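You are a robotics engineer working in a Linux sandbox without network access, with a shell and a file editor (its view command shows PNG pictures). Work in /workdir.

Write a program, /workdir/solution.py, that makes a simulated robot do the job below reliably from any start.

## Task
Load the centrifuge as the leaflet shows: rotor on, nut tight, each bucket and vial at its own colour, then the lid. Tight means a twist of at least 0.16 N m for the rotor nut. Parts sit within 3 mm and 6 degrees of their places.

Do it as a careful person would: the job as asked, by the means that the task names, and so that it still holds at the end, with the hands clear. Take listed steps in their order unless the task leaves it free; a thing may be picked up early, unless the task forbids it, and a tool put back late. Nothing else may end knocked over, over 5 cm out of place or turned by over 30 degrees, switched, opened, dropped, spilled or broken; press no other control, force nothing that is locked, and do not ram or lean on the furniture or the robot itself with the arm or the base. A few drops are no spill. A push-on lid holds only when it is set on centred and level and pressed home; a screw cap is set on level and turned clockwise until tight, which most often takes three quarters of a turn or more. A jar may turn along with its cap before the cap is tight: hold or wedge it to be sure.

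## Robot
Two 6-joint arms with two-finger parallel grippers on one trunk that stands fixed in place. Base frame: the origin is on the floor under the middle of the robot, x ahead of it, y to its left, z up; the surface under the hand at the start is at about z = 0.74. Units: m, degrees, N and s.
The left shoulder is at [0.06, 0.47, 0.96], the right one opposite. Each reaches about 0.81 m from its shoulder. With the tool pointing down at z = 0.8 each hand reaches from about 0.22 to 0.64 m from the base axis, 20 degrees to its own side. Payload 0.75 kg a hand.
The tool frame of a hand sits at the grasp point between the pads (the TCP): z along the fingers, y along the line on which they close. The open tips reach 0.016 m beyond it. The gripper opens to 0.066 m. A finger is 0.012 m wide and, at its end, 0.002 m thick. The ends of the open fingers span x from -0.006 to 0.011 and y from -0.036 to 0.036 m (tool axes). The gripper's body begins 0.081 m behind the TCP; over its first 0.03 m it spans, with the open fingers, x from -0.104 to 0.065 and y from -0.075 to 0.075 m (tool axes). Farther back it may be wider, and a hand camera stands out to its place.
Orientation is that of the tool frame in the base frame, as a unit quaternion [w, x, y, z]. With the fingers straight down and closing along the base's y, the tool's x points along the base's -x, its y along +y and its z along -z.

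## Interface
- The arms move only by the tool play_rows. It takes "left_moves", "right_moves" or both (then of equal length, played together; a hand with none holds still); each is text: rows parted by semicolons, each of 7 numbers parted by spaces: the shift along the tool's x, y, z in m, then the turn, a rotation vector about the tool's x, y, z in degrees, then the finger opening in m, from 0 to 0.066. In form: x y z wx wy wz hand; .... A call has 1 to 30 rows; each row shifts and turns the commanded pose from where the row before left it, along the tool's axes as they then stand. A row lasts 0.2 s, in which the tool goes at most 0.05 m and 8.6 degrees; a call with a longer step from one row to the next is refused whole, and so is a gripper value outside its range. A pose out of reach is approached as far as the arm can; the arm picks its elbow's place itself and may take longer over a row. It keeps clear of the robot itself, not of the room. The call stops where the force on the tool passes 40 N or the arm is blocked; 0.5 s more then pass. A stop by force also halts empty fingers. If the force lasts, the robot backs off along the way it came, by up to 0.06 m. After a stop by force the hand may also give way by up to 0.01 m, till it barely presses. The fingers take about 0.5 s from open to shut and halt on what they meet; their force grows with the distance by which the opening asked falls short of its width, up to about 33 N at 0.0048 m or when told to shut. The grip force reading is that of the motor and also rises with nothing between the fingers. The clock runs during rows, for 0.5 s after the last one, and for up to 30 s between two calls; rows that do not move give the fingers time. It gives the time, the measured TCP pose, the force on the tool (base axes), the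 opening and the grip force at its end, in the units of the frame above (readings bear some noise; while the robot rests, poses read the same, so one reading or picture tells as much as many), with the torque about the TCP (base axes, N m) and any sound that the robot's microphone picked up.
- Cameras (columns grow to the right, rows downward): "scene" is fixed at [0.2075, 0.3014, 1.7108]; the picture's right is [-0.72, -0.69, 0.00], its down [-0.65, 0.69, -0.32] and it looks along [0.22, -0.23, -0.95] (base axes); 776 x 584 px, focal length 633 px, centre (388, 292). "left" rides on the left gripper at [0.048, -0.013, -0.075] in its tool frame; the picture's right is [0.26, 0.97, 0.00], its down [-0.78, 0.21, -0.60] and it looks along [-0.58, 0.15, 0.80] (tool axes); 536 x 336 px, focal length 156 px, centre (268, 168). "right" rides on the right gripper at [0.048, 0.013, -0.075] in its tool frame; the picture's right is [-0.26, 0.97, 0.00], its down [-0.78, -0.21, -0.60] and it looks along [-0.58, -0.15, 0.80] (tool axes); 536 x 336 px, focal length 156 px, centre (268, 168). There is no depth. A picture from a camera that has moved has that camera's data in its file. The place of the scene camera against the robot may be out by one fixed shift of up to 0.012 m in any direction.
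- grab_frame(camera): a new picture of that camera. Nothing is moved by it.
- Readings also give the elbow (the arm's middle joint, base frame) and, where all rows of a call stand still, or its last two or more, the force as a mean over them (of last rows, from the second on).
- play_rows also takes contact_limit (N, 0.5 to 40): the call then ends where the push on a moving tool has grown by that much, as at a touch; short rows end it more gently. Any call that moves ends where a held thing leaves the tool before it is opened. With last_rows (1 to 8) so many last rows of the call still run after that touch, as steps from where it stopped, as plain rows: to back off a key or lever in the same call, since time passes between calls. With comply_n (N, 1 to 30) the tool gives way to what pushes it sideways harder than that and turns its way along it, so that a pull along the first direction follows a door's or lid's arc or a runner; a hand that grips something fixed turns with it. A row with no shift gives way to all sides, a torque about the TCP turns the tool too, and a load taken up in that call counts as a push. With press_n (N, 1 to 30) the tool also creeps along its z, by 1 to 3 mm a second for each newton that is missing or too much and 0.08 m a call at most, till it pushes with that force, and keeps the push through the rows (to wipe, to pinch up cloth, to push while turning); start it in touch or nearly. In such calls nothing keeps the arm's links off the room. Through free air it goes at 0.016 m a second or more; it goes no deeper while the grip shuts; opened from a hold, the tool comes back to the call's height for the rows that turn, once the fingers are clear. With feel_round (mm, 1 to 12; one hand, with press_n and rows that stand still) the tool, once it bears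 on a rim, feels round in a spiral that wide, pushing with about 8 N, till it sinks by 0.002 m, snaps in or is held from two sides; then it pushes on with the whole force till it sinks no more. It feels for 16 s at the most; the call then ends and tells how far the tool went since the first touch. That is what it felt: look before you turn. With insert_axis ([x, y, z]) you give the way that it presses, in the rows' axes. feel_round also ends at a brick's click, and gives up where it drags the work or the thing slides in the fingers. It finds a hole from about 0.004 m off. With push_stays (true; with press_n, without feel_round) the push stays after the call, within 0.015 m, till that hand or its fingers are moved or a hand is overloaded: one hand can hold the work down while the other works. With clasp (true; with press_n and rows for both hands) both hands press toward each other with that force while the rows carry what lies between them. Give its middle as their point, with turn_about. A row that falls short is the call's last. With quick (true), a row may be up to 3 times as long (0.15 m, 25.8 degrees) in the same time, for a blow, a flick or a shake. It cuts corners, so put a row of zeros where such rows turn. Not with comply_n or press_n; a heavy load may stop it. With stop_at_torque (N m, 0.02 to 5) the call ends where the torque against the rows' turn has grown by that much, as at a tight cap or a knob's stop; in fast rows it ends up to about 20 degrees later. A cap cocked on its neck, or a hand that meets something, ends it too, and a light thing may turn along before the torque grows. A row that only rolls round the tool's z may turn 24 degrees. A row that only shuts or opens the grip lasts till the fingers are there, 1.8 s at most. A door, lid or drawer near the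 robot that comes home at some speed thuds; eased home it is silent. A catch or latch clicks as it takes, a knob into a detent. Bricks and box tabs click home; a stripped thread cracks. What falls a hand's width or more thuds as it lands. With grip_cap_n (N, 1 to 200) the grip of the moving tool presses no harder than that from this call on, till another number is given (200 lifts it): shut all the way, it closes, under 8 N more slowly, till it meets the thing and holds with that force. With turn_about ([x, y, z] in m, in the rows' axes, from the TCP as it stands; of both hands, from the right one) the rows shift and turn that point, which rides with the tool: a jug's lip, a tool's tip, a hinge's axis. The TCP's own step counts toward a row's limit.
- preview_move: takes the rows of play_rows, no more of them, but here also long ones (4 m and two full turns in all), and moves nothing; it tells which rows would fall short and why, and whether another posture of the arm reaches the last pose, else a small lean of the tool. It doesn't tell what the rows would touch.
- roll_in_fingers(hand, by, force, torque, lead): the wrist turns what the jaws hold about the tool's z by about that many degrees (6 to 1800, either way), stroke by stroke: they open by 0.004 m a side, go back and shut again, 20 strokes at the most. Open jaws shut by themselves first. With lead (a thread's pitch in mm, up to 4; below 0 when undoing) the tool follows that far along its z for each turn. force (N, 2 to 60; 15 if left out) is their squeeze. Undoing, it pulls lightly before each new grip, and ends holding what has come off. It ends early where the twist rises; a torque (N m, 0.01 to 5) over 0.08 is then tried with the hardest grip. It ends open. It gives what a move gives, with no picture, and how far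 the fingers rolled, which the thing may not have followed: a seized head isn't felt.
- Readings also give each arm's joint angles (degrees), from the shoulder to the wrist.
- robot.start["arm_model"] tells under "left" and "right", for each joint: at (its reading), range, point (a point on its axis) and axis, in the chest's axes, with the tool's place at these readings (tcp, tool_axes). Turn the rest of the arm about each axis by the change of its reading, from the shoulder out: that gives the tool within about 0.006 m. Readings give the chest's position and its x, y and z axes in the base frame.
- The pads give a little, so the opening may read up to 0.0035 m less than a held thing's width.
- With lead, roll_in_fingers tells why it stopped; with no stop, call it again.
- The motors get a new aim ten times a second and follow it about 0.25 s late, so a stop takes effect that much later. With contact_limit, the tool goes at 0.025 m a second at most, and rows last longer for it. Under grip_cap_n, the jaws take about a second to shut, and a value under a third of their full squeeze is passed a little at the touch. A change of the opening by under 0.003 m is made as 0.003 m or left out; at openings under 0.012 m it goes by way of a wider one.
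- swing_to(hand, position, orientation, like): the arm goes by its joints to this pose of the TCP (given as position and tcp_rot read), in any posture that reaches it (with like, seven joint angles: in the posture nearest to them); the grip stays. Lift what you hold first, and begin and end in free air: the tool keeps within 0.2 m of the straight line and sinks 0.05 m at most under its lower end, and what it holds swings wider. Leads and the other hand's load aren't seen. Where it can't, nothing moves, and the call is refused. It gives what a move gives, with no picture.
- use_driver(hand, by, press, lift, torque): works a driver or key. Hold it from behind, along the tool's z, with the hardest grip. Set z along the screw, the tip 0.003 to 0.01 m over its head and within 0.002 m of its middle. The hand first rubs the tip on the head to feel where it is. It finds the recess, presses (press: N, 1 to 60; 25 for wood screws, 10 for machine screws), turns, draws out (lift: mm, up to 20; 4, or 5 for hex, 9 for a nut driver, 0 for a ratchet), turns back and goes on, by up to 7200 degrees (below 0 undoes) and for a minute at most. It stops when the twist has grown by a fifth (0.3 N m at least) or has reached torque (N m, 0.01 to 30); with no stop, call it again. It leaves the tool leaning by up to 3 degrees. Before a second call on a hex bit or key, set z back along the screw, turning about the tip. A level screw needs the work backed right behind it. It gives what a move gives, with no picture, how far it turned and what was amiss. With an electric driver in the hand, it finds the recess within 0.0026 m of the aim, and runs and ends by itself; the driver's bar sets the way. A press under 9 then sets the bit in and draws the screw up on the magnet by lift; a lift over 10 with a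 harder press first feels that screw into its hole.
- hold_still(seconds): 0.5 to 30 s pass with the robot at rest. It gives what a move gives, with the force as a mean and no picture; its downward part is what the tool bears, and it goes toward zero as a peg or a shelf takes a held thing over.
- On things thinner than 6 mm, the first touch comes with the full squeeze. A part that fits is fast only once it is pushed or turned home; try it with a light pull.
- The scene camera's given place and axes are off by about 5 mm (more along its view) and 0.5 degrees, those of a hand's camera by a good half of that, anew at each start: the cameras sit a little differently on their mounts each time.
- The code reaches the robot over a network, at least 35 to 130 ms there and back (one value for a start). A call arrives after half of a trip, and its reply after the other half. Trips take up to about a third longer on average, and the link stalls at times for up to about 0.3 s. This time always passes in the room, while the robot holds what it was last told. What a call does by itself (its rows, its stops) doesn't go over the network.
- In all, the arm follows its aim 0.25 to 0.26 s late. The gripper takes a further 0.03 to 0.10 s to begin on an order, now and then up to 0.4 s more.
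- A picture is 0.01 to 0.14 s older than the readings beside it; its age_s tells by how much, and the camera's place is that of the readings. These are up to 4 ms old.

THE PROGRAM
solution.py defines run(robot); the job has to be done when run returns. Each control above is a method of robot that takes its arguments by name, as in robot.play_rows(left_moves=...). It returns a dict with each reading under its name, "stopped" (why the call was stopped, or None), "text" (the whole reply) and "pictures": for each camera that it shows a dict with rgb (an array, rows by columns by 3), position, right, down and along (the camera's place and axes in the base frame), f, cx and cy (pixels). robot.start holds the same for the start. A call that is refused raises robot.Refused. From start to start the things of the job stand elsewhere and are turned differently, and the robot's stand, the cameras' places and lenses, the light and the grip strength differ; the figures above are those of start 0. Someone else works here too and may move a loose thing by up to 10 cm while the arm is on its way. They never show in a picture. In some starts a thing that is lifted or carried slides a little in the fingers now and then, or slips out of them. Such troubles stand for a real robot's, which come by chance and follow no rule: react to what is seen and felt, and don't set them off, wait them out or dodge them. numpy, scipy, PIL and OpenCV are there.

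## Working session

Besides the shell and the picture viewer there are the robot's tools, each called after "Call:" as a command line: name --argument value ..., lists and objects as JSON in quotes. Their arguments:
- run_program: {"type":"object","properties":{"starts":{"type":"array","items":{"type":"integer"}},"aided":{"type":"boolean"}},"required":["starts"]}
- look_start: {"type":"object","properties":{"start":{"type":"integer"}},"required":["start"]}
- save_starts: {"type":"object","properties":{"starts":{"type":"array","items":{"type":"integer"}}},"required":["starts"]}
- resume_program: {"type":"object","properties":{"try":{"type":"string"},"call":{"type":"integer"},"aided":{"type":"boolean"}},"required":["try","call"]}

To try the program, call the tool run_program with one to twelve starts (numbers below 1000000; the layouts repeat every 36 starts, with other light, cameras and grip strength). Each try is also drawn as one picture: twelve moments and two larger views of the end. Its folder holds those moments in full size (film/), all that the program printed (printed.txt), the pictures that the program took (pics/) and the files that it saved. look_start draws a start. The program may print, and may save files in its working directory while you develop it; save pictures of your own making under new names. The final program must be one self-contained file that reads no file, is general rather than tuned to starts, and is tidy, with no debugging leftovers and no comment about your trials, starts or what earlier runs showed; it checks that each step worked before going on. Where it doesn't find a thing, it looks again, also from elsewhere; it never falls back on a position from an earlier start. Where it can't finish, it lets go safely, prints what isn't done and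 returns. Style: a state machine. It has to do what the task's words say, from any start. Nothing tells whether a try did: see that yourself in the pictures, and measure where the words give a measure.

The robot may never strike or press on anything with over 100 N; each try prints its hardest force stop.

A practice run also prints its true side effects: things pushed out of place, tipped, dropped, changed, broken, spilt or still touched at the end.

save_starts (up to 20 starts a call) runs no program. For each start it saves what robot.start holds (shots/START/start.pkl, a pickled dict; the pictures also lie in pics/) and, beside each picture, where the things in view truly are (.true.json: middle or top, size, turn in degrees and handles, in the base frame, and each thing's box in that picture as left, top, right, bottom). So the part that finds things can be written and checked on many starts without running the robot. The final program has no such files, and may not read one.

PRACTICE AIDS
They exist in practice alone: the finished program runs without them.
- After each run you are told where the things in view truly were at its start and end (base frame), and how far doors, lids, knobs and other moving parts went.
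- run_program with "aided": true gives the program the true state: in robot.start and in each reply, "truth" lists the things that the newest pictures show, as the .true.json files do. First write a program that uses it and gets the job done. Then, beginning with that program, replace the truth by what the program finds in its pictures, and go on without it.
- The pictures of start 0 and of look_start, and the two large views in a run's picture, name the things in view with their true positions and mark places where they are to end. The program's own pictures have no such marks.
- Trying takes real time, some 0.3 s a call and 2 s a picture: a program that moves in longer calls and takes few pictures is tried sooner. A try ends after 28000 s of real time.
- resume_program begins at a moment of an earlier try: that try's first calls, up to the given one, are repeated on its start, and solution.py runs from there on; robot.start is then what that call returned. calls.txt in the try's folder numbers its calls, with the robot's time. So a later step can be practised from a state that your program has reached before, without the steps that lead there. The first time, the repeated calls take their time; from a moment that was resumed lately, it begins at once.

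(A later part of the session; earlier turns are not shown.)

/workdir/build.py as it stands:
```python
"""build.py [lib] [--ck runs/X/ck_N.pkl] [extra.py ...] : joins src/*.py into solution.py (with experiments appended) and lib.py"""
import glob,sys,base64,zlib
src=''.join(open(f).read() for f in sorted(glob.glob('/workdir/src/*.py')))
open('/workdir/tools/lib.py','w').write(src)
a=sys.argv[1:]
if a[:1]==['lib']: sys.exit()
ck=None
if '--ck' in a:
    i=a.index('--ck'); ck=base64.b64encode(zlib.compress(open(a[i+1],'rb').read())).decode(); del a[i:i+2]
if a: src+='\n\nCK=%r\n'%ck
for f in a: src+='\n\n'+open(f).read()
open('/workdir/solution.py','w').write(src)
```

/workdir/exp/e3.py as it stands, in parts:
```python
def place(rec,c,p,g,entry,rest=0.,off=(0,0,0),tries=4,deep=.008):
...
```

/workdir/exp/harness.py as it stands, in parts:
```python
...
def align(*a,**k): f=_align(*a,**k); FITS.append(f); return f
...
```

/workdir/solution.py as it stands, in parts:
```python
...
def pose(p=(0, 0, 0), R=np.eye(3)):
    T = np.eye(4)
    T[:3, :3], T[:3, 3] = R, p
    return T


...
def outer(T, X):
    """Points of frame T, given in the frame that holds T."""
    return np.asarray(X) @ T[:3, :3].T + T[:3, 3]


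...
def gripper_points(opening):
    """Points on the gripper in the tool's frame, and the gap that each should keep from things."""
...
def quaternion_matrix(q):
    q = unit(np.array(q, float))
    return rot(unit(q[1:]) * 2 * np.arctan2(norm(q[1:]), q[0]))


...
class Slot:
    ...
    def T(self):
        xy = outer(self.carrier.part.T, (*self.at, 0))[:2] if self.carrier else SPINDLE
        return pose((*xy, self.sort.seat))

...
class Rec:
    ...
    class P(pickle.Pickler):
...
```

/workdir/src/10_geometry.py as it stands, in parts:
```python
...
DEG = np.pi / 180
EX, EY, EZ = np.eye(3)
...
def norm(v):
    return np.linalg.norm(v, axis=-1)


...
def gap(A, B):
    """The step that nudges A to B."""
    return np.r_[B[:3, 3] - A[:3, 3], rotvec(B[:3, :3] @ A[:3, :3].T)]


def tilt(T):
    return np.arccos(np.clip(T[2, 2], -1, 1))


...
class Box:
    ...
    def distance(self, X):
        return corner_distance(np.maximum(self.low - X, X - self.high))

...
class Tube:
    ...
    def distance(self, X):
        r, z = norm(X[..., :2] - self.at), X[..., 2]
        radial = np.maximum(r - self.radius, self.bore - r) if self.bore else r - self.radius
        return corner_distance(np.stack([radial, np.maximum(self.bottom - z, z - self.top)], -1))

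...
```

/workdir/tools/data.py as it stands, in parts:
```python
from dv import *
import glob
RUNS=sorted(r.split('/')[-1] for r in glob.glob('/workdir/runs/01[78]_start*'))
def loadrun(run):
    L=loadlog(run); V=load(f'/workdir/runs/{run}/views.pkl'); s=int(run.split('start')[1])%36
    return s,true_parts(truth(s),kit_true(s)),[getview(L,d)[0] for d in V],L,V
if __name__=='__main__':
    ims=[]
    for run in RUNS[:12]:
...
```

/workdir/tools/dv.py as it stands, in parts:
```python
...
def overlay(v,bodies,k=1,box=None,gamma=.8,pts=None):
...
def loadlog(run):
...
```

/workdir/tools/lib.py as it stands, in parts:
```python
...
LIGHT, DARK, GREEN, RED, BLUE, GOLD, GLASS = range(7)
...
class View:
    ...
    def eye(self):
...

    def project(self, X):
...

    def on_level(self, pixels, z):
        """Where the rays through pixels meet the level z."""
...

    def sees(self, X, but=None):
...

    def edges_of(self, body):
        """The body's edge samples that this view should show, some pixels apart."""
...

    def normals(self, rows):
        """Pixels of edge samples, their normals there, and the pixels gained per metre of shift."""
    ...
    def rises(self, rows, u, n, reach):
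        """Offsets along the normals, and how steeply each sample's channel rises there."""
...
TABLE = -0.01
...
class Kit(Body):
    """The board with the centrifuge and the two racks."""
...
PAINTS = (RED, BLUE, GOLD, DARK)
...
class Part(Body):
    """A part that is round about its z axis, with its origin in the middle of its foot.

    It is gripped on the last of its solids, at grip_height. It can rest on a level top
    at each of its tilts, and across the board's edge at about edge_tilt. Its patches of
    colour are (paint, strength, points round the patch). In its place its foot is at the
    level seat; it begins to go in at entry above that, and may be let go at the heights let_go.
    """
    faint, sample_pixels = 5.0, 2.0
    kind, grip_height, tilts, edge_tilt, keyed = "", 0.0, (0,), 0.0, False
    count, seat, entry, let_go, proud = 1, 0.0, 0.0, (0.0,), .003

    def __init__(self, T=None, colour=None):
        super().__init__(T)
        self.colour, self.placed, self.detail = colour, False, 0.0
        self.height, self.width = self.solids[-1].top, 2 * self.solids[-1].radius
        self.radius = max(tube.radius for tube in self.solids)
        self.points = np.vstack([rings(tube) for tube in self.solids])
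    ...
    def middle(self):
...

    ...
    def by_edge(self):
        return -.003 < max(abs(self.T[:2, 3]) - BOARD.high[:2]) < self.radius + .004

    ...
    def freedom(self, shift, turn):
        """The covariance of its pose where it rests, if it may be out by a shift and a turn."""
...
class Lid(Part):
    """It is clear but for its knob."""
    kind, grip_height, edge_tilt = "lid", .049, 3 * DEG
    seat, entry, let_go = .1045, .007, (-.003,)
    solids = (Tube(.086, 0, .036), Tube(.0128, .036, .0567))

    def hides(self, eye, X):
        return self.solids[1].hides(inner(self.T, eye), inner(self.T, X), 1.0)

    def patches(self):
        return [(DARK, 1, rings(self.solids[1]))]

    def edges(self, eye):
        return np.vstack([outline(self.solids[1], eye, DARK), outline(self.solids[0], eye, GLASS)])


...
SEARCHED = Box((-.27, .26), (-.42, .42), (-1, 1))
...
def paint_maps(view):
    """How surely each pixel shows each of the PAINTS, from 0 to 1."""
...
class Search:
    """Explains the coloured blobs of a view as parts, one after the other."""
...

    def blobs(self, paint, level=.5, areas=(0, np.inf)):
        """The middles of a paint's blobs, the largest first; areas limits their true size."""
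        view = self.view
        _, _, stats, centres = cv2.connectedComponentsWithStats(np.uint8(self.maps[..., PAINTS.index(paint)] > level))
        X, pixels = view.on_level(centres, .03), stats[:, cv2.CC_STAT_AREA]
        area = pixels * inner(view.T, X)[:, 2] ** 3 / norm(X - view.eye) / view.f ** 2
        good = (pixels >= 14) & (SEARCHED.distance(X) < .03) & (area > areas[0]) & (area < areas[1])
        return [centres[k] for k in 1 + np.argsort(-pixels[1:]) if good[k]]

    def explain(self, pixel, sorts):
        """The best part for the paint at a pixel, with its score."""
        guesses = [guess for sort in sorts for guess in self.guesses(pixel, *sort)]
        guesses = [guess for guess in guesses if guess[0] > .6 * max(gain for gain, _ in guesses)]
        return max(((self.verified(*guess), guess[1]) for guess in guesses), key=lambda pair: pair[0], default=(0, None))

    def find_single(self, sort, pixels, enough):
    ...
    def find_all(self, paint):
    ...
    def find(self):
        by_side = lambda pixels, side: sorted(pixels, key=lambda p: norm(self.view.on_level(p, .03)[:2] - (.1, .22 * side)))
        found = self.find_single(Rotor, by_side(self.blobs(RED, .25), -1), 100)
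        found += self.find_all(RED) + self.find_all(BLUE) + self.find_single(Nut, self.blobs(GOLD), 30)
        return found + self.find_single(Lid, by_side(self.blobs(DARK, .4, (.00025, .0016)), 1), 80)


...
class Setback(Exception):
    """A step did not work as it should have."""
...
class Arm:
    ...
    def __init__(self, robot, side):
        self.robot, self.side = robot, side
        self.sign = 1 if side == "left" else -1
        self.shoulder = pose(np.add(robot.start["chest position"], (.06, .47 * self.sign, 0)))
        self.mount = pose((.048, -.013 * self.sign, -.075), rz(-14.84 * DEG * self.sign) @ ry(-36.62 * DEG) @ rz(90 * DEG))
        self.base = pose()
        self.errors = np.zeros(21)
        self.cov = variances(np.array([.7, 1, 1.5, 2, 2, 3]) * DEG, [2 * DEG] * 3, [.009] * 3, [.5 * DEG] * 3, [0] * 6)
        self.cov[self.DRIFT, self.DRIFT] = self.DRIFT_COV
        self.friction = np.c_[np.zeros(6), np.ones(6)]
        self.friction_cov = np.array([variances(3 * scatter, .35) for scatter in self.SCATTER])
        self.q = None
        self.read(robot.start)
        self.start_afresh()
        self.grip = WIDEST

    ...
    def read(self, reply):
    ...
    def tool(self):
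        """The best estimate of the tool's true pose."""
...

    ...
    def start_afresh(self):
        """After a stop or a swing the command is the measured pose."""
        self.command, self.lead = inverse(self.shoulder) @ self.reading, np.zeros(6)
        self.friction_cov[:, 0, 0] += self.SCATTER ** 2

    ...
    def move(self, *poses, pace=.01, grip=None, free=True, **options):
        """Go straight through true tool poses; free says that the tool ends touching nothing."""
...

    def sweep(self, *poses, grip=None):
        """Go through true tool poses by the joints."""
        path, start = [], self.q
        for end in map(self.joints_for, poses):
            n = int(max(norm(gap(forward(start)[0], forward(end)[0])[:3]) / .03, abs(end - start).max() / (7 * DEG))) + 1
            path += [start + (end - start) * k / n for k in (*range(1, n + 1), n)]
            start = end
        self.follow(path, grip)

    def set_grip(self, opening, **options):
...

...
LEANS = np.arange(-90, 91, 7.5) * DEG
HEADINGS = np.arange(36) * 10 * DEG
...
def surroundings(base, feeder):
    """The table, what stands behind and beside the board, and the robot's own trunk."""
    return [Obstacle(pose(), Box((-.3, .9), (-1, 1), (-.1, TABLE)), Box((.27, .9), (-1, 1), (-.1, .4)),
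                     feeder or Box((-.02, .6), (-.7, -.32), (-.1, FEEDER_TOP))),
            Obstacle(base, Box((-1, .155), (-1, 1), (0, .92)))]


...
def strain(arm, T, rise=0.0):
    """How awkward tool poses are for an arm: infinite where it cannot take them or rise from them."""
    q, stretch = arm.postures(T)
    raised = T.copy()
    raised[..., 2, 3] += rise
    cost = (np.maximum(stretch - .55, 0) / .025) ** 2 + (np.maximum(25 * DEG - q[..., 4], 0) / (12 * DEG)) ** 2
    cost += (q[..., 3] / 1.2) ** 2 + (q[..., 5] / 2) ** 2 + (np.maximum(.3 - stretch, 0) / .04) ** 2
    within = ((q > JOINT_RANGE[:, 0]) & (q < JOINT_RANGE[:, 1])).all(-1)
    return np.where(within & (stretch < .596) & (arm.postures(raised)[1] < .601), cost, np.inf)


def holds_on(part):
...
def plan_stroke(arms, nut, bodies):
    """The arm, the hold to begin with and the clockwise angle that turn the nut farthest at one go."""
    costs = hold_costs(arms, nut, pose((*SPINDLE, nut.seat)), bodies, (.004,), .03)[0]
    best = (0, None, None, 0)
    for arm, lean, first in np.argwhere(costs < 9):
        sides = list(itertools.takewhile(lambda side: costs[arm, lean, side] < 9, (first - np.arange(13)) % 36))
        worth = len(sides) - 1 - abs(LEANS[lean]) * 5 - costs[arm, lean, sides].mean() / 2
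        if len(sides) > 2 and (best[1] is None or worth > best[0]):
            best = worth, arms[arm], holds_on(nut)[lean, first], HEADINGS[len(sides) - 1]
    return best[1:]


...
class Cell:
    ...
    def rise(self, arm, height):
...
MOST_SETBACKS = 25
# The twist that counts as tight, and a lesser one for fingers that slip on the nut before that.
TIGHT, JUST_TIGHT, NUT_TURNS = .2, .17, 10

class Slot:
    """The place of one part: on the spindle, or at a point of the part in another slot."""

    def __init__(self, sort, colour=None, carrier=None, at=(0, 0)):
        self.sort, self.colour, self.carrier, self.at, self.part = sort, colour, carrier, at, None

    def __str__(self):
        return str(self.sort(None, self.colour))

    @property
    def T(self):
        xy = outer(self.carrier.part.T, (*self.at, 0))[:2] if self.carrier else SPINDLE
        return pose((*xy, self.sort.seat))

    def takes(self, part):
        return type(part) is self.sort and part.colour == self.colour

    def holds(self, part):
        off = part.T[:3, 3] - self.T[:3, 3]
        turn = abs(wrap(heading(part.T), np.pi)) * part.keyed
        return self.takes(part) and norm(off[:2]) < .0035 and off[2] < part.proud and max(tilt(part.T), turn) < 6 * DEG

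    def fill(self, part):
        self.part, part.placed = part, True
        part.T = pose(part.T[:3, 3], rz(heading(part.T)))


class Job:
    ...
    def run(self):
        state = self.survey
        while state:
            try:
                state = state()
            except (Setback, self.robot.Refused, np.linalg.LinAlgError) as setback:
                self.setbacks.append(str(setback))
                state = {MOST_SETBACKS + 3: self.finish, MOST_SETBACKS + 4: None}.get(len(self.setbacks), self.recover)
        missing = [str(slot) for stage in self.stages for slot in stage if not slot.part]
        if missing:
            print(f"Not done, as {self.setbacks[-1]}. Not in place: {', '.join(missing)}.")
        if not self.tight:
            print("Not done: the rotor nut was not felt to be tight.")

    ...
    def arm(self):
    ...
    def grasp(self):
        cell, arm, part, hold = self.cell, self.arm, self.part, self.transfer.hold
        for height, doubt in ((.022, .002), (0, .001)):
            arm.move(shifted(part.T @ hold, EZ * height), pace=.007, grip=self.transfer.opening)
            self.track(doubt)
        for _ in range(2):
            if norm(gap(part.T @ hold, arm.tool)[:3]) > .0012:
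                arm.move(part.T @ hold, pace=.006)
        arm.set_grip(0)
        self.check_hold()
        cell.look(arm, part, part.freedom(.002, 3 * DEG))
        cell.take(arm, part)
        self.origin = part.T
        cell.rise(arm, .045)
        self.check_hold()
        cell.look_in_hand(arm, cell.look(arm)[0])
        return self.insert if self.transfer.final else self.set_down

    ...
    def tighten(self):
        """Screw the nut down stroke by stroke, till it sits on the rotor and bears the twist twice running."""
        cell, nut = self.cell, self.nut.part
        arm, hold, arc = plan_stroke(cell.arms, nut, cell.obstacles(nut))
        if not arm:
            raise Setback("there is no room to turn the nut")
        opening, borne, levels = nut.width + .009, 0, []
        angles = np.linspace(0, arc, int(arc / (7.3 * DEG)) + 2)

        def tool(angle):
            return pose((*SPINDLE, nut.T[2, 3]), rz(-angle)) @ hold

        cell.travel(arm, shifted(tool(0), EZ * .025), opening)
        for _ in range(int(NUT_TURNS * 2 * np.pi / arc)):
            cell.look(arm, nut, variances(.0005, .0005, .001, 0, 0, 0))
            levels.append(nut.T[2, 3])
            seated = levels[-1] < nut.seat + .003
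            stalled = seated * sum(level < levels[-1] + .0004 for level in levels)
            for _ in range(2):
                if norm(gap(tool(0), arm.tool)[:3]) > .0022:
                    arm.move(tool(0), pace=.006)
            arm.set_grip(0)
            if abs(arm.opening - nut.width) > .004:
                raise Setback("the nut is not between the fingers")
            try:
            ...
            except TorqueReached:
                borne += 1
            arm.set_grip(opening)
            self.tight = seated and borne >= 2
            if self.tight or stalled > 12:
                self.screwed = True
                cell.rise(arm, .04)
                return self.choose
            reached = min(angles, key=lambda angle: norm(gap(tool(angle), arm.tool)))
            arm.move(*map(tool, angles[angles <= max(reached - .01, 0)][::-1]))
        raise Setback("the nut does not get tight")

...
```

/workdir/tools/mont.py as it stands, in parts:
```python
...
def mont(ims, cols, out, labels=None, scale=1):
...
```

View /workdir/view/a.png

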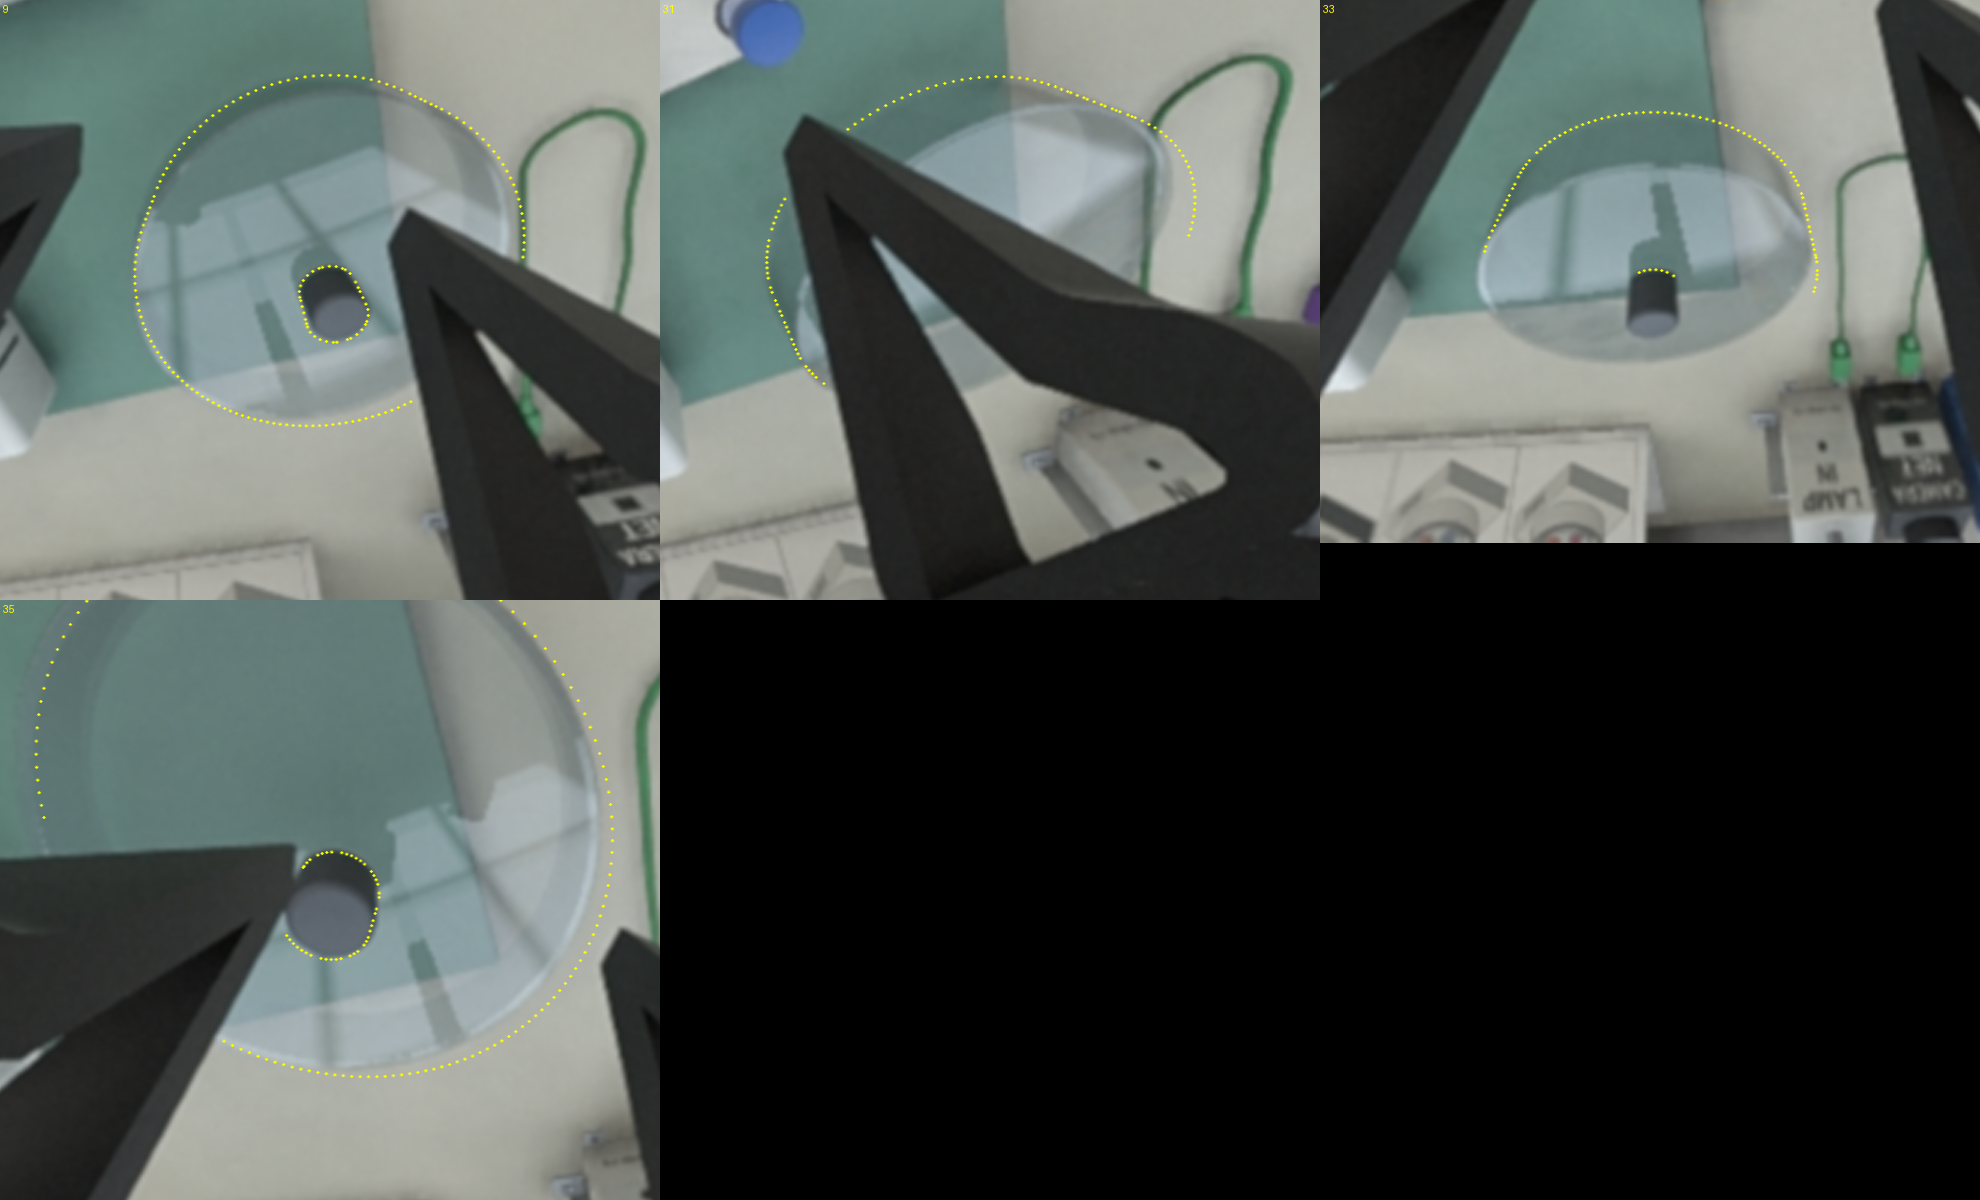

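```bash
cd /workdir/tools && python -c "
from dv import *
L=loadlog('023_start3'); 
for n in (394,396,409,422): 
    r=L[n][2]; T=pose(r['left_position'],quaternion_matrix(r['left_tcp_rot'])); P=outer(T,gripper_points(.032)[0]); print(n,T[:3,3],T[:3,0],T[:3,2],r['left_elbow'],r['left_joint angles'],'minx',P[np.argmin(P[:,0])])
print(L[396][2]['text'][:900])
"; grep -rl preview_move ../exp ../runs/*/solution.py | head -3; grep -h -m3 "body" ../runs/*/printed.txt ../runs/*/trace.txt | cut -c1-250 | sort | uniq | head
```

```text
394 [0.23 0.19 0.78] [-0.98 -0.14 -0.13] [ 0.14 -0.06 -0.99] [0.1261, 0.346, 1.2309] [61.9, 16.2, 0.0, 131.1, -11.9, 26.3, 80.4] minx [0.15 0.21 0.86]
396 [0.23 0.19 0.77] [-0.98 -0.15 -0.12] [ 0.13 -0.06 -0.99] [0.13, 0.339, 1.2279] [61.7, 17.8, 0.0, 131.1, -12.4, 25.1, 81.1] minx [0.15 0.21 0.86]
409 [0.23 0.19 0.77] [-0.98 -0.15 -0.12] [ 0.13 -0.07 -0.99] [0.132, 0.3419, 1.228] [60.7, 17.5, 0.0, 131.7, -10.9, 24.1, 78.6] minx [0.15 0.21 0.86]
422 [0.23 0.19 0.77] [-0.98 -0.15 -0.12] [ 0.13 -0.06 -0.99] [0.132, 0.3419, 1.2281] [60.8, 17.5, 0.0, 131.5, -10.8, 24.7, 78.5] minx [0.15 0.21 0.86]
time: 655.8
left_position: [0.2303, 0.1916, 0.773]
left_tcp_rot: [0.065, -0.073, 0.995, -0.033]
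left_ft_force: [0.3, -2.6, 4.2]
left_ft_torque: [0.22, 0.08, 0.09]
left_opening: 0.0314
left_finger_force: 0.1
left_joint angles: [61.7, 17.8, 0.0, 131.1, -12.4, 25.1, 81.1]
left_elbow: [0.13, 0.339, 1.2279]
left hand out of reach, approached as far as the arm can: row 3 (row 3: the arm would meet the robot's body; short by 0.006 m and 0.0 degrees)
right_position: [0.2888, -0.4643, 1.0528]
right_tcp_rot: [0.017, -0.035, 0.999, -0.019]
right_ft_force: [0.7, 0.7, -0.5]
right_ft_torque: [-0.04, 0.02, -0.02]
right_opening: 0.0365
right_finger_force: 0.1
right_joint angles: [3.4, -26.0, 0.0, 116.6, -2.3, 87.4, -0.6]
right_elbow: [-0.018, -0.4751, 1.256]
left joints allow a turn about the tool's z of: [0.0, -10.0]
chest position: [-0.0001, -0.0002, 0.9603]
chest axes: [[1.0, 0.0, 0.0], [0.0, 1.0, 0.
../exp/e8.py
../runs/003_start0/solution.py
../runs/016_start3/solution.py
396    !! [('left hand out of reach, approached as far as the arm can', "row 3 (row 3: the arm would meet the robot's body; short by 0.006 m and 0.0 degrees)")]
409    !! [('left hand out of reach, approached as far as the arm can', "row 2 (row 2: the arm would meet the robot's body; short by 0.006 m and 0.0 degrees)")]
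422    !! [('left hand out of reach, approached as far as the arm can', "row 3 (row 3: the arm would meet the robot's body; short by 0.005 m and 0.0 degrees)")]
[0.22 0.03 0.79] left hand would fall short: row 6 (row 6: the arm would meet the robot's body; short by 0.015 m and 2.0 degrees; no clear posture reaches the last pose from here; it does with the tool turned by [0.0, 15.0, 2.0] degrees about the bas
[0.22 0.15 0.82] left hand would fall short: row 6 (row 6: the arm would meet the robot's body; short by 0.016 m and 4.0 degrees; no clear posture reaches the last pose from here; it does with the tool turned by [3.0, 21.0, 21.0] degrees about the ba
```

```bash
cd /workdir && awk '$1>=35 && $1<=104' runs/023_start2/trace.txt | grep "==\|held\|STAB" | cut -c1-170 | head -42
```

```text
 35 == choose t71 
 35 == approach t71 rotor[ 115. -207.   12.] t0 d657
 38 == grasp t79 
 46     held 359/402 360/402[-0. -0. -0.][-0.1 -0.  -0. ]
 46 == insert t90 
 48     held 364/401 360/401[ 0.   0.1 -0. ][-0.1 -0.1 -0.1] off[-2.7 -3.4 34.9]t1.4
 50     held 367/401 363/401[ 0.   0.1 -0. ][-0.2 -0.1 -0.2] off[ 0.1 -1.2 35.4]t0.3
 53     held 364/401 362/401[-0.   0.1  0. ][-0.1 -0.1 -0.1] off[ 2.4  0.8 30.3]t0.5
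 54   STAB err [1.8 3.4 9.4] 1.3 F [4.4 4.3 4.6] tq-0.05 op31.0
 55     held 83/403 324/383[0. 0. 0.][0. 0. 0.] SLID[ 2.5  0.  -2.2][-1.3  8.9 -2.5] off[ 0.2  1.  22.1]t7.8
 58     held 317/383 320/383[-0. -0.  0.][-0. -0. -0.] off[ 1.7  0.5 36.9]t0.2
 61     held 325/383 321/383[-0. -0.  0.][-0. -0. -0.] off[ 0.1 -0.8 23.6]t0.1
 62   STAB err [ 1.5  2.1 10.1] 0.8 F [-6.6 -6.2  7.7] tq0.10 op31.0
 63     held 339/388 336/390[ 0.8 -0.1 -0.9][-0.2  3.5 -0.3] off[ 1.1  1.4 21.5]t2.7
 66     held 323/389 315/390[ 0.9 -0.1 -0.9][-0.3  3.7 -0.3] off[ 0.4  1.8 38.2]t0.1
 69     held 338/389 327/390[ 0.9 -0.1 -1. ][-0.3  3.7 -0.3] off[ 0.3 -0.2 23.9]t0.2
 70   STAB err [1.2 1.5 8.8] 0.9 F [-1.9 -1.4  8.7] tq0.11 op31.0
 71     held 75/390 337/403[0. 0. 0.][0. 0. 0.] SLID[ 2.   0.1 -2.3][-0.7  8.  -0.3] off[ 0.2  0.5 20.4]t3.5
 74     held 337/405 337/405[ 0.1 -0.  -0.1][0.  0.4 0. ] off[ 0.7  0.3 37.9]t0.4
 77     held 336/405 334/405[ 0.1 -0.  -0.1][0.  0.4 0. ] off[ 1.  -1.2 23.2]t0.2
 78   STAB err [ 0.3 -0.2  0.8] 0.2 F [ 1.8 -0.3  1.6] tq0.11 op31.0
 79     held 318/405 319/405[ 0.1 -0.  -0.1][-0.   0.4  0. ] off[ 0.1 -0.  13.2]t0.1
 80   STAB err [0.1 0.1 0.9] 0.2 F [2.  0.4 3.5] tq0.15 op31.0
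 81     held 349/405 348/405[ 0.1 -0.  -0.1][0.1 0.4 0. ] off[0.4 0.4 1.5]t0.2
 81 == release t128 
 83 == check t132 rotor[ 35.   0. 105.] t0 d0
 84 == choose t132 
 84 == approach t132 rotor nut[-65. 310.  -2.] t18 d725
 87 == grasp t146 
 95     held 82/89 83/89[-0.   0.   0.1][ 0. -0. -0.]
 95 == set_down t155 
 98     held 7/87 72/85[0. 0. 0.][0. 0. 0.] SLID[ 0.8 -0.1  4.3][ 0.3  3.4 -0. ] off[-2.9  3.5 24. ]t4.0
100     held 72/85 72/85[-0. -0.  0.][-0.  -0.1  0. ] off[-0.3  1.5 10.9]t0.3
101   STAB err [-0.4  1.   2.9] 0.2 F [-7.6  8.3 14.4] tq0.06 op24.2
102     held 74/85 73/85[ 0.1  0.1 -0.1][ 0.   0.4 -0. ] off[-0.8  1.3  1. ]t0.7
102 == release t168 
104 == check t172 rotor nut[-126.   91.    8.] t0 d1065
```

```bash
cd /workdir && cat > tools/ed.py <<'E'
def sub(f,a,b):
    f='/workdir/'+f if not f.startswith('/') else f
    s=open(f).read(); assert s.count(a)==1,(f,a,s.count(a)); open(f,'w').write(s.replace(a,b))
def between(f,a,b,new):
    f='/workdir/'+f; s=open(f).read(); assert s.count(a)==1,(f,a,s.count(a)); i=s.index(a); j=s.index(b,i) if b else len(s); open(f,'w').write(s[:i]+new+s[j:])
G,V,K,P,S,A,PL,C,J=['src/%s.py'%n for n in '10_geometry 20_vision 30_kit 40_parts 45_search 50_arm 60_plan 70_cell 80_job'.split()]
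E
cd tools && python - <<'E'
from ed import *
sub(P,'kind, grip_height, tilts, edge_tilt, keyed = "", 0.0, (0,), 0.0, False','kind, grip_height, tilts, edge_tilt, overhang, keyed = "", 0.0, (0,), 0.0, .003, False')
sub(P,'return -.003 < max(abs','return -self.overhang < max(abs')
sub(P,'kind, grip_height, edge_tilt = "lid", .049, 3 * DEG','kind, grip_height, edge_tilt, overhang = "lid", .049, 4 * DEG, .07')
sub(PL,'Box((-1, .155), (-1, 1), (0, .92))','Box((-1, .17), (-1, 1), (0, .92))')
sub(PL,'''    within = ((q > JOINT''','''    for place in arm.shunned:
        alike = np.einsum("...ij,ij", T[..., :3, :3], place[:3, :3]) > 1 + 2 * np.cos(20 * DEG)
        cost += 3 * (alike & (norm(T[..., :3, 3] - place[:3, 3]) < .06))
    within = ((q > JOINT''')
sub(PL,'"""How awkward tool poses are for an arm: infinite where it cannot take them or rise from them."""','''"""How awkward tool poses are for an arm: infinite where it cannot take them or rise from them.

    Poses like those in which the arm has had a setback count as more awkward.
    """''')
sub(A,'        self.q = None\n','        self.q, self.shunned = None, []\n')
sub(A,'self.friction_cov[:, 0, 0] += self.SCATTER ** 2','self.friction_cov[:, 0, 0] += (4 * self.SCATTER) ** 2')
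between(PL,'    for arm, lean, first in np.argwhere(costs < 9)','    return best[1:]','''    for (arm, lean, first), count in itertools.product(np.argwhere(costs < 12), range(3, 13)):
        worth = count - abs(LEANS[lean]) * 5 - 3 * costs[arm, lean, (first - np.arange(count + 1)) % 36].max()
        if worth > best[0]:
            best = worth, arms[arm], holds_on(nut)[lean, first], HEADINGS[count]
''')
sub(PL,'best = (0, None, None, 0)','best = (-np.inf, None, None, 0)')
sub(J,'''                self.setbacks.append(str(setback))
''','''                self.setbacks.append(str(setback))
                if self.cell.active:
                    self.cell.active.shunned.append(self.cell.active.tool)
''')
between(J,'# The twist that counts','\n\n\nclass Slot','TIGHT, NUT_TURNS = .175, 10')
between(J,'        opening, borne, levels =','        angles =','        opening, borne, levels = nut.width + .009, [], []\n')
between(J,'            seated = levels[-1]','            reached =','''            self.settle(arm, tool(0), .0022)
            arm.set_grip(0)
            if abs(arm.opening - nut.width) > .004:
                raise Setback("the nut is not between the fingers")
            borne.append(False)
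            try:
                arm.move(*map(tool, angles[1:]), free=False, stop_at_torque=TIGHT)
            except TorqueReached:
                borne[-1] = True
            arm.set_grip(opening)
            self.tight = sum(borne[-3:]) >= 2 and levels[-1] < nut.seat + .003
            stalled = sum(level < levels[-1] + .0004 for level in levels) * arc > 3 * np.pi
            if self.tight or (stalled and levels[-1] < nut.seat + .003):
                self.screwed = True
                cell.rise(arm, .04)
                return self.survey
''')
sub(J,'self.settle(arm, tool(0), .0022)','arm.settle(tool(0), .0022)')
sub(J,'''        for _ in range(2):
            if norm(gap(part.T @ hold, arm.tool)[:3]) > .0012:
                arm.move(part.T @ hold, pace=.006)
''','''        arm.settle(part.T @ hold, .0012)
''')
sub(A,'''    def sweep(''','''    def settle(self, T, tolerance):
        """Correct the tool's place a few times over, till it is near enough to T."""
        for k in range(4):
            if norm(gap(T, self.tool)[:3]) > tolerance * (1 + k // 2):
                self.move(T, pace=.006)

    def sweep(''')
sub(J,'till it sits on the rotor and bears the twist twice running','till it sits on the rotor and has borne the twist twice')
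E
cd .. && python build.py lib && cd tools && cat routes.py | head -40; python det.py "slice(0,6)" 108 110 113 | grep -i "lid"
```

```text
from dv import *
from multiprocessing import Pool
def one(s):
    K=kit_true(s); parts=true_parts(truth(s),K); rb=Fake(start(s)); arms=[Arm(rb,x) for x in('left','right')]
    for a in arms: a.base=inverse(K)
    for p in parts:
        t=p.info['tilt']
        if t>33:
            m=p.middle; R=rz((p.info['yaw']+90)*DEG-heading(K))
            if (R[:,0]@m<0)==(FLIP==0): R=R@rz(np.pi)
            R=R@ry(t*DEG); p.T=pose(m-R[:,2]*p.height/2,R)
    kit=Kit(); sur=surroundings(inverse(K)); out=[]; t0=time.time()
    stages=[[(Rotor,None,SPINDLE)],[(Nut,None,SPINDLE)]]+[[(S,c,tuple(np.add(SPINDLE,at))) for c,at in Rotor.holes] for S in(Bucket,Vial)]+[[(Lid,None,SPINDLE)]]
    for slots in stages:
        it=0
        while slots:
            it+=1
            pairs=[(sl,p) for sl in [max(slots,key=lambda sl:min(norm(a.root(a.errors)[:2,3]-sl[2]) for a in arms))] for p in parts if not p.placed and type(p) is sl[0] and p.colour==sl[1]]
            def plan(sl,p,d): return plan_transfer(arms,p,pose((*sl[2],p.seat)),[kit,*sur]+[q for q in parts if q is not p],d),sl,p
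            g,sl,p=min((plan(*x,False) for x in pairs),key=lambda x:x[0].cost)
            if g.cost>STOP_COST+3:
                g,sl,p=min((plan(*x,True) for x in pairs),key=lambda x:x[0].cost)
            if not np.isfinite(g.cost) or it>14: out.append('NOPLAN '+str(p)); break
            lean=np.arcsin(-g.hold[2,0])/DEG
            out.append('%s%s%s%.0f/%.0f%s'%(p.kind[-3] if p.kind=='rotor nut' else p.kind[0],'~' if p.lying else '',g.arm.side[0].upper(),lean,g.cost,('^%d'%(g.height*1000) if g.height>.006 else '') if g.final else '>(%d,%d,%d%s)'%(*g.target[:3,3]*1000,' ly' if tilt(g.target)>.5 else '')))
            p.T=g.target
            if g.final: p.placed=True; slots.remove(sl)
    return '%d %.0fs '%(s,time.time()-t0)+' '.join(o for o in out if ALL or len(o)>6 or o[0] in 'rnl')
ALL=0
FLIP=int(sys.argv[2]) if len(sys.argv)>2 else 0
for o in Pool(2).imap(one,eval(sys.argv[1])): print(o,flush=True)
108 0 3.4s med 1.0 miss [] lid e[  4.   3. -10.] t7/6 d450
110 2 2.0s med 0.6 miss ['lid'] 
```

```bash
cd /workdir/tools && cat > lid.py <<'E'
from data import *
ims=[]
for run in RUNS:
    s,parts,views,L,V=loadrun(run); q=[p for p in parts if p.kind=='lid'][0]; line='%s t%d'%(run[-3:],q.info['tilt'])
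    for vi in (0,2,3):
        v=views[vi]; v.blockers=[b for b in v.blockers if not isinstance(b,Part)]
        if vi and norm(v.eye-q.middle)>.3: continue
        p=Lid(q.T.copy()); f=align(v,loose=p,loose_cov=p.freedom(.003,0))
        rows=v.edges_of(p); u,n,g=v.normals(rows); off,r=v.rises(rows,u,n,1); pk=r[:,abs(off)<=1].max(1); kn=rows[:,9]==DARK
        S=Search(v,Kit(),[]); bl=S.blobs(DARK,.4,(.00025,.0016)); uu=v.project(outer(q.T,EZ*.046)); near=[b for b in bl if norm(b-uu)<12]
        sc=S.explain(near[0],[(Lid,None)]) if near else None
        line+=' | %d %d/%d knob %d/%d t%.0f e%s %s'%(vi,f.hits[1],f.samples[1],(pk[kn]>5).sum(),kn.sum(),tilt(p.T)/DEG,((p.middle-q.middle)*1000).round().astype(int),'noblob' if sc is None else '%.0f'%sc[0]+(' z%.0f'%(sc[1].middle[2]*1000) if sc[0] else ''))
    print(line)
E
python lid.py
```

```text
108 t6 | 0 139/178 knob 28/28 t8 e[ 1 -1 -1] 137 z18 | 2 104/116 knob 35/35 t7 e[ 2  0 -2] 133 z25Traceback (most recent call last):
  File "/workdir/tools/lid.py", line 9, in <module>
    rows=v.edges_of(p); u,n,g=v.normals(rows); off,r=v.rises(rows,u,n,1); pk=r[:,abs(off)<=1].max(1); kn=rows[:,9]==DARK
                                                     ~~~~~~~^^^^^^^^^^^^
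  File "/workdir/tools/lib.py", line 314, in rises
    colours = colours + cv2.remap(self.rgb, np.float32(at), None, cv2.INTER_CUBIC, None, cv2.BORDER_REPLICATE) / 3
                        ~~~~~~~~~^^^^^^^^^^^^^^^^^^^^^^^^^^^^^^^^^^^^^^^^^^^^^^^^^^^^^^^^^^^^^^^^^^^^^^^^^^^^^
cv2.error: OpenCV(4.12.0) /io/opencv/modules/imgproc/src/imgwarp.cpp:1703: error: (-215:Assertion failed) !_map1.empty() in function 'remap'
```

```bash
cd /workdir/tools && sed -i 's/        rows=v.edges_of(p); u,n,g/        rows=v.edges_of(p)\n        if len(rows)<5: continue\n        u,n,g/' lid.py && python lid.py 2>&1 | cut -c1-200
```

```text
108 t6 | 0 139/178 knob 28/28 t8 e[ 1 -1 -1] 137 z18 | 2 104/116 knob 35/35 t7 e[ 2  0 -2] 133 z25
109 t0 | 0 147/191 knob 29/32 t1 e[ 1  0 -1] 151 z27 | 2 146/162 knob 38/38 t0 e[ 0  0 -1] 177 z27
110 t6 | 0 143/175 knob 27/27 t8 e[ 1  1 -2] 156 z26 | 2 134/174 knob 37/37 t6 e[ 1  0 -1] noblob | 3 16/41 knob 0/0 t3 e[1 1 0] noblob
111 t0 | 0 132/172 knob 26/26 t0 e[-1  0  0] 133 z28 | 2 119/157 knob 36/36 t0 e[-1  0  0] 139 z28
112 t0 | 0 125/185 knob 28/28 t0 e[-1  0  0] 109 z28 | 2 114/159 knob 37/37 t0 e[0 0 0] 110 z28
113 t5 | 0 46/55 knob 5/5 t6 e[2 0 1] noblob | 2 128/163 knob 34/34 t6 e[ 3 -2 -2] 143 z24
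114 t0 | 0 120/166 knob 29/29 t0 e[-2 -1  0] 122 z28 | 2 113/156 knob 38/38 t0 e[-1  0  0] 124 z28
115 t0 | 0 117/179 knob 27/27 t0 e[0 0 0] 109 z28 | 2 127/170 knob 35/35 t1 e[ 0  0 -1] noblob
116 t0 | 0 126/178 knob 27/27 t1 e[ 3  0 -1] 122 z27 | 2 130/170 knob 35/35 t1 e[ 3  0 -1] 143 z27
117 t0 | 0 121/188 knob 32/32 t0 e[-3  0  0] 112 z28 | 2 123/161 knob 38/38 t0 e[-2  0  0] 118 z28
118 t0 | 0 152/180 knob 27/32 t1 e[ 0  1 -3] 166 z26 | 2 154/175 knob 37/38 t0 e[ 0  0 -1] noblob
119 t0 | 0 109/148 knob 25/25 t0 e[0 0 0] 109 z28 | 2 117/156 knob 38/38 t0 e[0 0 0] 126 z28
121 t0 | 0 136/191 knob 34/34 t2 e[ 0  0 -2] 132 z27 | 2 128/175 knob 35/35 t1 e[ 0  1 -1] 137 z27
123 t0 | 0 109/174 knob 31/31 t0 e[0 0 0] 101 z28 | 2 115/156 knob 37/37 t0 e[0 1 0] 123 z28 | 3 4/19 knob 0/0 t0 e[ 1 -1  0] noblob
127 t0 | 0 151/189 knob 30/30 t1 e[ 0  0 -3] 163 z26 | 2 117/152 knob 34/34 t0 e[ 0  0 -1] noblob | 3 68/136 knob 6/6 t0 e[ 0  0 -1] noblob
131 t0 | 0 149/191 knob 33/33 t1 e[ 1  0 -2] 159 z26 | 2 96/168 knob 36/38 t0 e[ 2 -1 -1] noblob
132 t0 | 0 128/173 knob 33/33 t0 e[ 1 -1  0] 130 z28 | 2 120/160 knob 38/38 t0 e[ 1 -1  0] 131 z28
134 t0 | 0 109/182 knob 27/27 t0 e[-1 -1  0] 95 z28 | 2 122/157 knob 38/38 t0 e[1 0 0] noblob
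135 t0 | 0 114/162 knob 30/30 t0 e[-2  0  0] 117 z28 | 2 130/160 knob 34/36 t0 e[-1  1  0] noblob
137 t0 | 0 29/87 knob 0/20 t0 e[-1  0  0] noblob | 2 119/165 knob 37/37 t0 e[-1  1  0] 136 z28 | 3 9/16 knob 0/0 t1 e[0 1 0] noblob
141 t0 | 0 106/171 knob 27/27 t0 e[-1 -1  0] 98 z28 | 2 113/157 knob 37/37 t0 e[ 0 -1  0] 115 z28
143 t0 | 0 133/188 knob 30/30 t0 e[1 0 0] 129 z28 | 2 102/165 knob 37/37 t0 e[2 0 0] noblob
```

```bash
cd /workdir/tools && python - <<'E'
from ed import *
between(S,'    return beyond_board < .004','\n\n\ndef find_feeder','''    if (X[:, 2].min() if part.lying else part.T[2, 3]) > TABLE / 2:
        return beyond_board < .004 + .2 * part.radius
    return beyond_board > -.007 * (not part.flat)''')
E
python ../build.py lib; cat > lid2.py <<'E'
from data import *
ims=[]
for run in RUNS:
    if run[-3:] not in '110 115 118 127 131 134 135 143'.split(): continue
    s,parts,views,L,V=loadrun(run); q=[p for p in parts if p.kind=='lid'][0]; v=views[2]
    m=paint_maps(v)[...,3]; u=v.project(outer(q.T,EZ*.046)).astype(int); b=(u[0]-60,u[1]-50,u[0]+60,u[1]+50)
    ims.append(overlay(v,[],3,b)); v.rgb=np.dstack([m,m>.4,m>.7])*255.; ims.append(overlay(v,[],3,b))
mont(ims,4,'/workdir/view/a.png',range(16))
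E
python lid2.py
```

```text
(no output)
```

View /workdir/view/a.png

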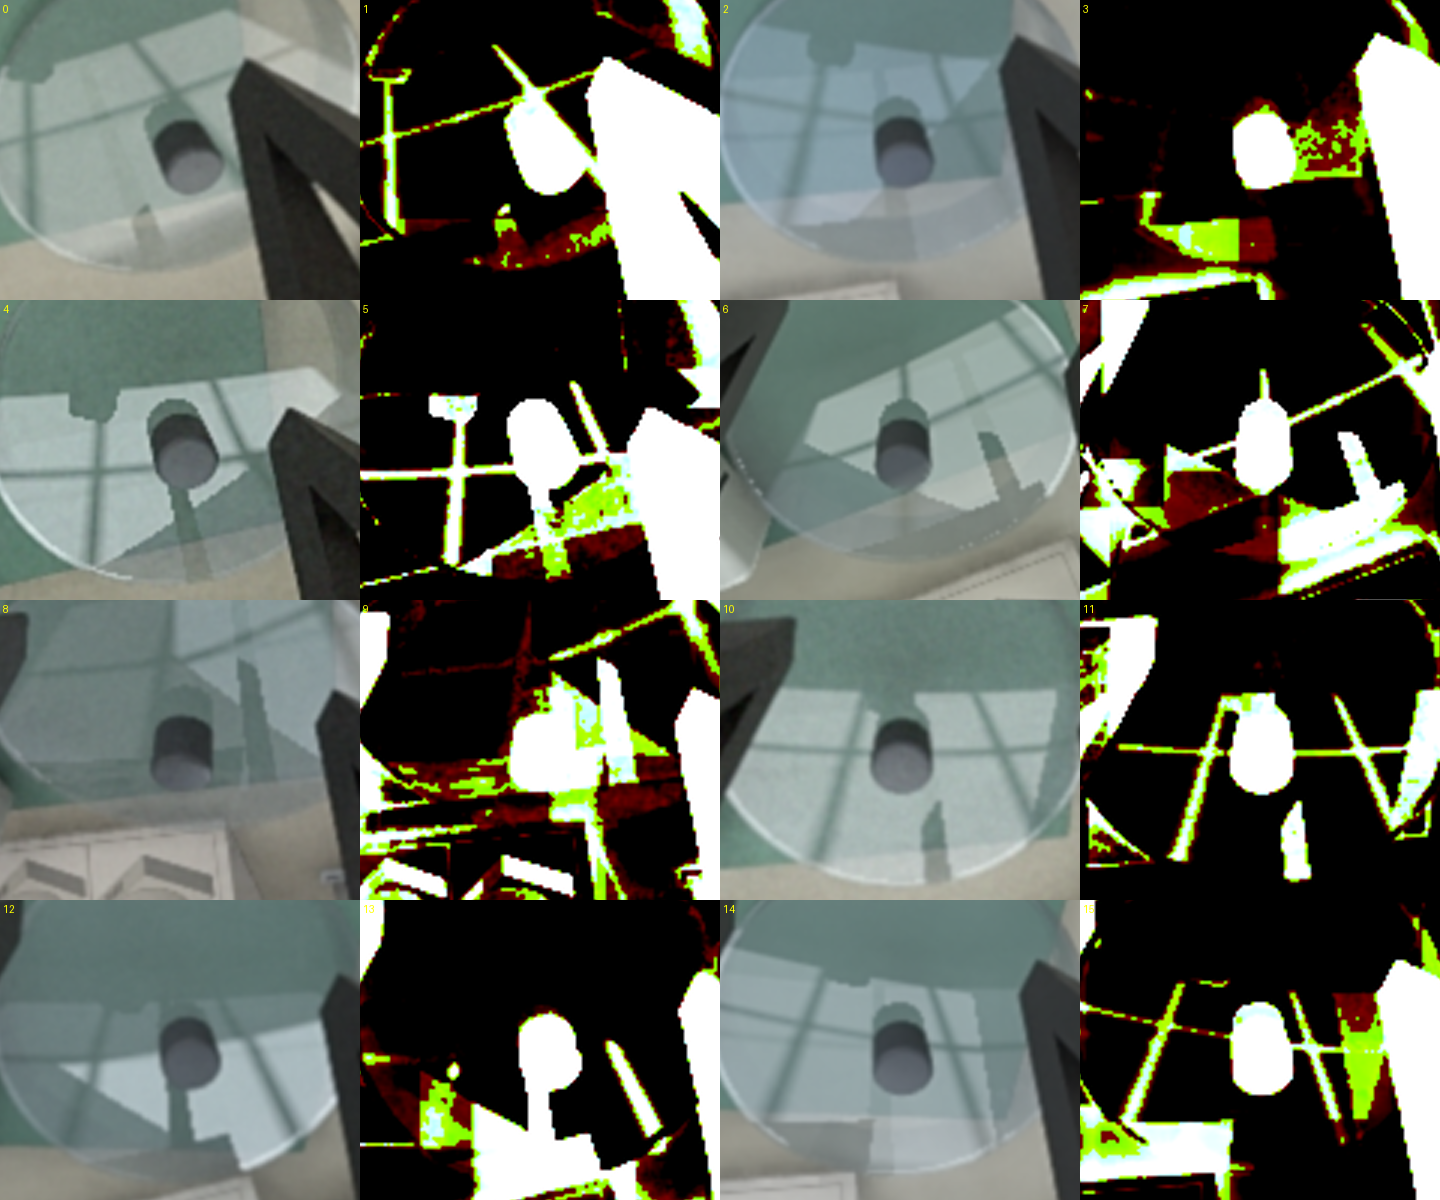

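```bash
cd /workdir/tools && python - <<'E'
from ed import *
between(S,'    def blobs(self','    def explain','''    def blobs(self, paint, level=.5):
        """The middles of a paint's blobs, the largest first."""
        _, _, stats, centres = cv2.connectedComponentsWithStats(np.uint8(self.maps[..., PAINTS.index(paint)] > level))
        pixels = stats[:, cv2.CC_STAT_AREA]
        good = (pixels >= 14) & (SEARCHED.distance(self.view.on_level(centres, .03)) < .03)
        return [centres[k] for k in 1 + np.argsort(-pixels[1:]) if good[k]]

    def knobs(self):
        """Dark spots of the size of the lid's knob, the plainest first."""
        view, knob = self.view, Lid.solids[1]
        size = view.f * knob.radius / max(view.eye[2] - knob.top, .08)
        level = cv2.GaussianBlur(np.log(view.rgb[..., 1] + 8), (0, 0), size / 2.5)
        steps = [np.rint(2 * size * np.array([np.cos(a), np.sin(a)])).astype(int) for a in np.arange(12) * np.pi / 6]
        contrast = np.sort([np.roll(level, step, (0, 1)) for step in steps], 0)[2] - level
        peaks = (contrast > .1) & (contrast == cv2.dilate(contrast, np.ones((int(3 * size),) * 2)))
        pixels = np.argwhere(peaks & (self.maps[..., PAINTS.index(DARK)] > .5))[:, ::-1]
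        X = view.on_level(pixels, knob.top)
        pixels = pixels[view.sees(X) & (SEARCHED.distance(X) < 0) & (self.kit.distance(X) > .015)]
        return sorted(pixels, key=lambda pixel: -contrast[pixel[1], pixel[0]])[:6]

''')
sub(S,'by_side(self.blobs(DARK, .4, (.00025, .0016)), 1)','self.knobs()')
between(S,'        by_side = lambda','        found += self.find_all(RED)','''        reds = sorted(self.blobs(RED, .25), key=lambda pixel: norm(self.view.on_level(pixel, .03)[:2] - (.1, -.22)))
        found = self.find_single(Rotor, reds, 100)
''')
E
python ../build.py lib; cat > lid3.py <<'E'
from data import *
for run in RUNS:
    s,parts,views,L,V=loadrun(run); q=[p for p in parts if p.kind=='lid'][0]; line='%s t%d'%(run[-3:],q.info['tilt'])
    for vi,v in enumerate(views):
        S=Search(v,Kit(),[p for p in parts if p is not q]); t=time.time(); ks=S.knobs(); uu=v.project(outer(q.T,EZ*.046)); vis=v.sees(outer(q.T,EZ*.046)[None])[0]
        rank=[i for i,k in enumerate(ks) if norm(k-uu)<12]; f=S.find_single(Lid,ks,80)
        if (vis and (vi==0 or norm(v.eye-q.middle)<.3)) or f: line+=' | %d %s/%d %s'%(vi,rank,len(ks),'%s t%.0f'%(((f[0].middle-q.middle)*1000).round().astype(int),tilt(f[0].T)/DEG) if f else 'MISS')
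    print(line)
E
python lid3.py
```

```text
108 t6 | 0 []/6 MISS | 2 [0]/3 [ 2  0 -2] t7
109 t0 | 0 []/6 MISS | 2 [0]/2 [ 0  0 -1] t0
110 t6 | 0 []/6 MISS | 2 [0]/4 [ 1  0 -1] t6
111 t0 | 0 []/6 MISS | 2 [1]/6 [-1  0  0] t0
112 t0 | 0 []/6 MISS | 2 [0]/5 [0 0 0] t0
113 t5 | 2 []/6 MISS
114 t0 | 0 []/6 MISS | 2 [1]/4 [-1  0  0] t0
115 t0 | 0 [4]/6 [-1  0  0] t0 | 2 [1]/6 [0 0 0] t1
116 t0 | 0 [0]/6 [ 3  0 -1] t1 | 2 [0]/6 [ 3  0 -1] t1
117 t0 | 0 []/6 MISS | 2 [0]/5 [-2  0  0] t0
118 t0 | 0 []/6 MISS | 2 [1]/5 [ 0  0 -1] t0
119 t0 | 0 []/6 MISS | 2 [0]/5 [0 0 0] t0
121 t0 | 0 []/6 MISS | 2 [0]/5 [-1  1  0] t0
123 t0 | 0 []/6 MISS | 2 [1]/6 [-1  1  0] t0
127 t0 | 0 []/6 MISS | 2 [0]/6 [-1  0 -1] t0
131 t0 | 0 []/6 MISS | 2 [0]/3 [ 2 -1 -1] t0
132 t0 | 0 []/6 MISS | 2 [0]/6 [ 1 -1  0] t0
134 t0 | 0 [5]/6 [-1 -1  0] t0 | 2 [1]/6 [1 0 0] t0
135 t0 | 0 []/6 MISS | 2 [1]/6 [-1  1  0] t0
137 t0 | 0 []/6 MISS | 2 [1]/4 [-1  1  0] t0
141 t0 | 0 [3]/6 [-1 -1  0] t0 | 2 [0]/6 [-1 -1  0] t0
143 t0 | 0 []/6 MISS | 2 [0]/4 [1 0 0] t0
```

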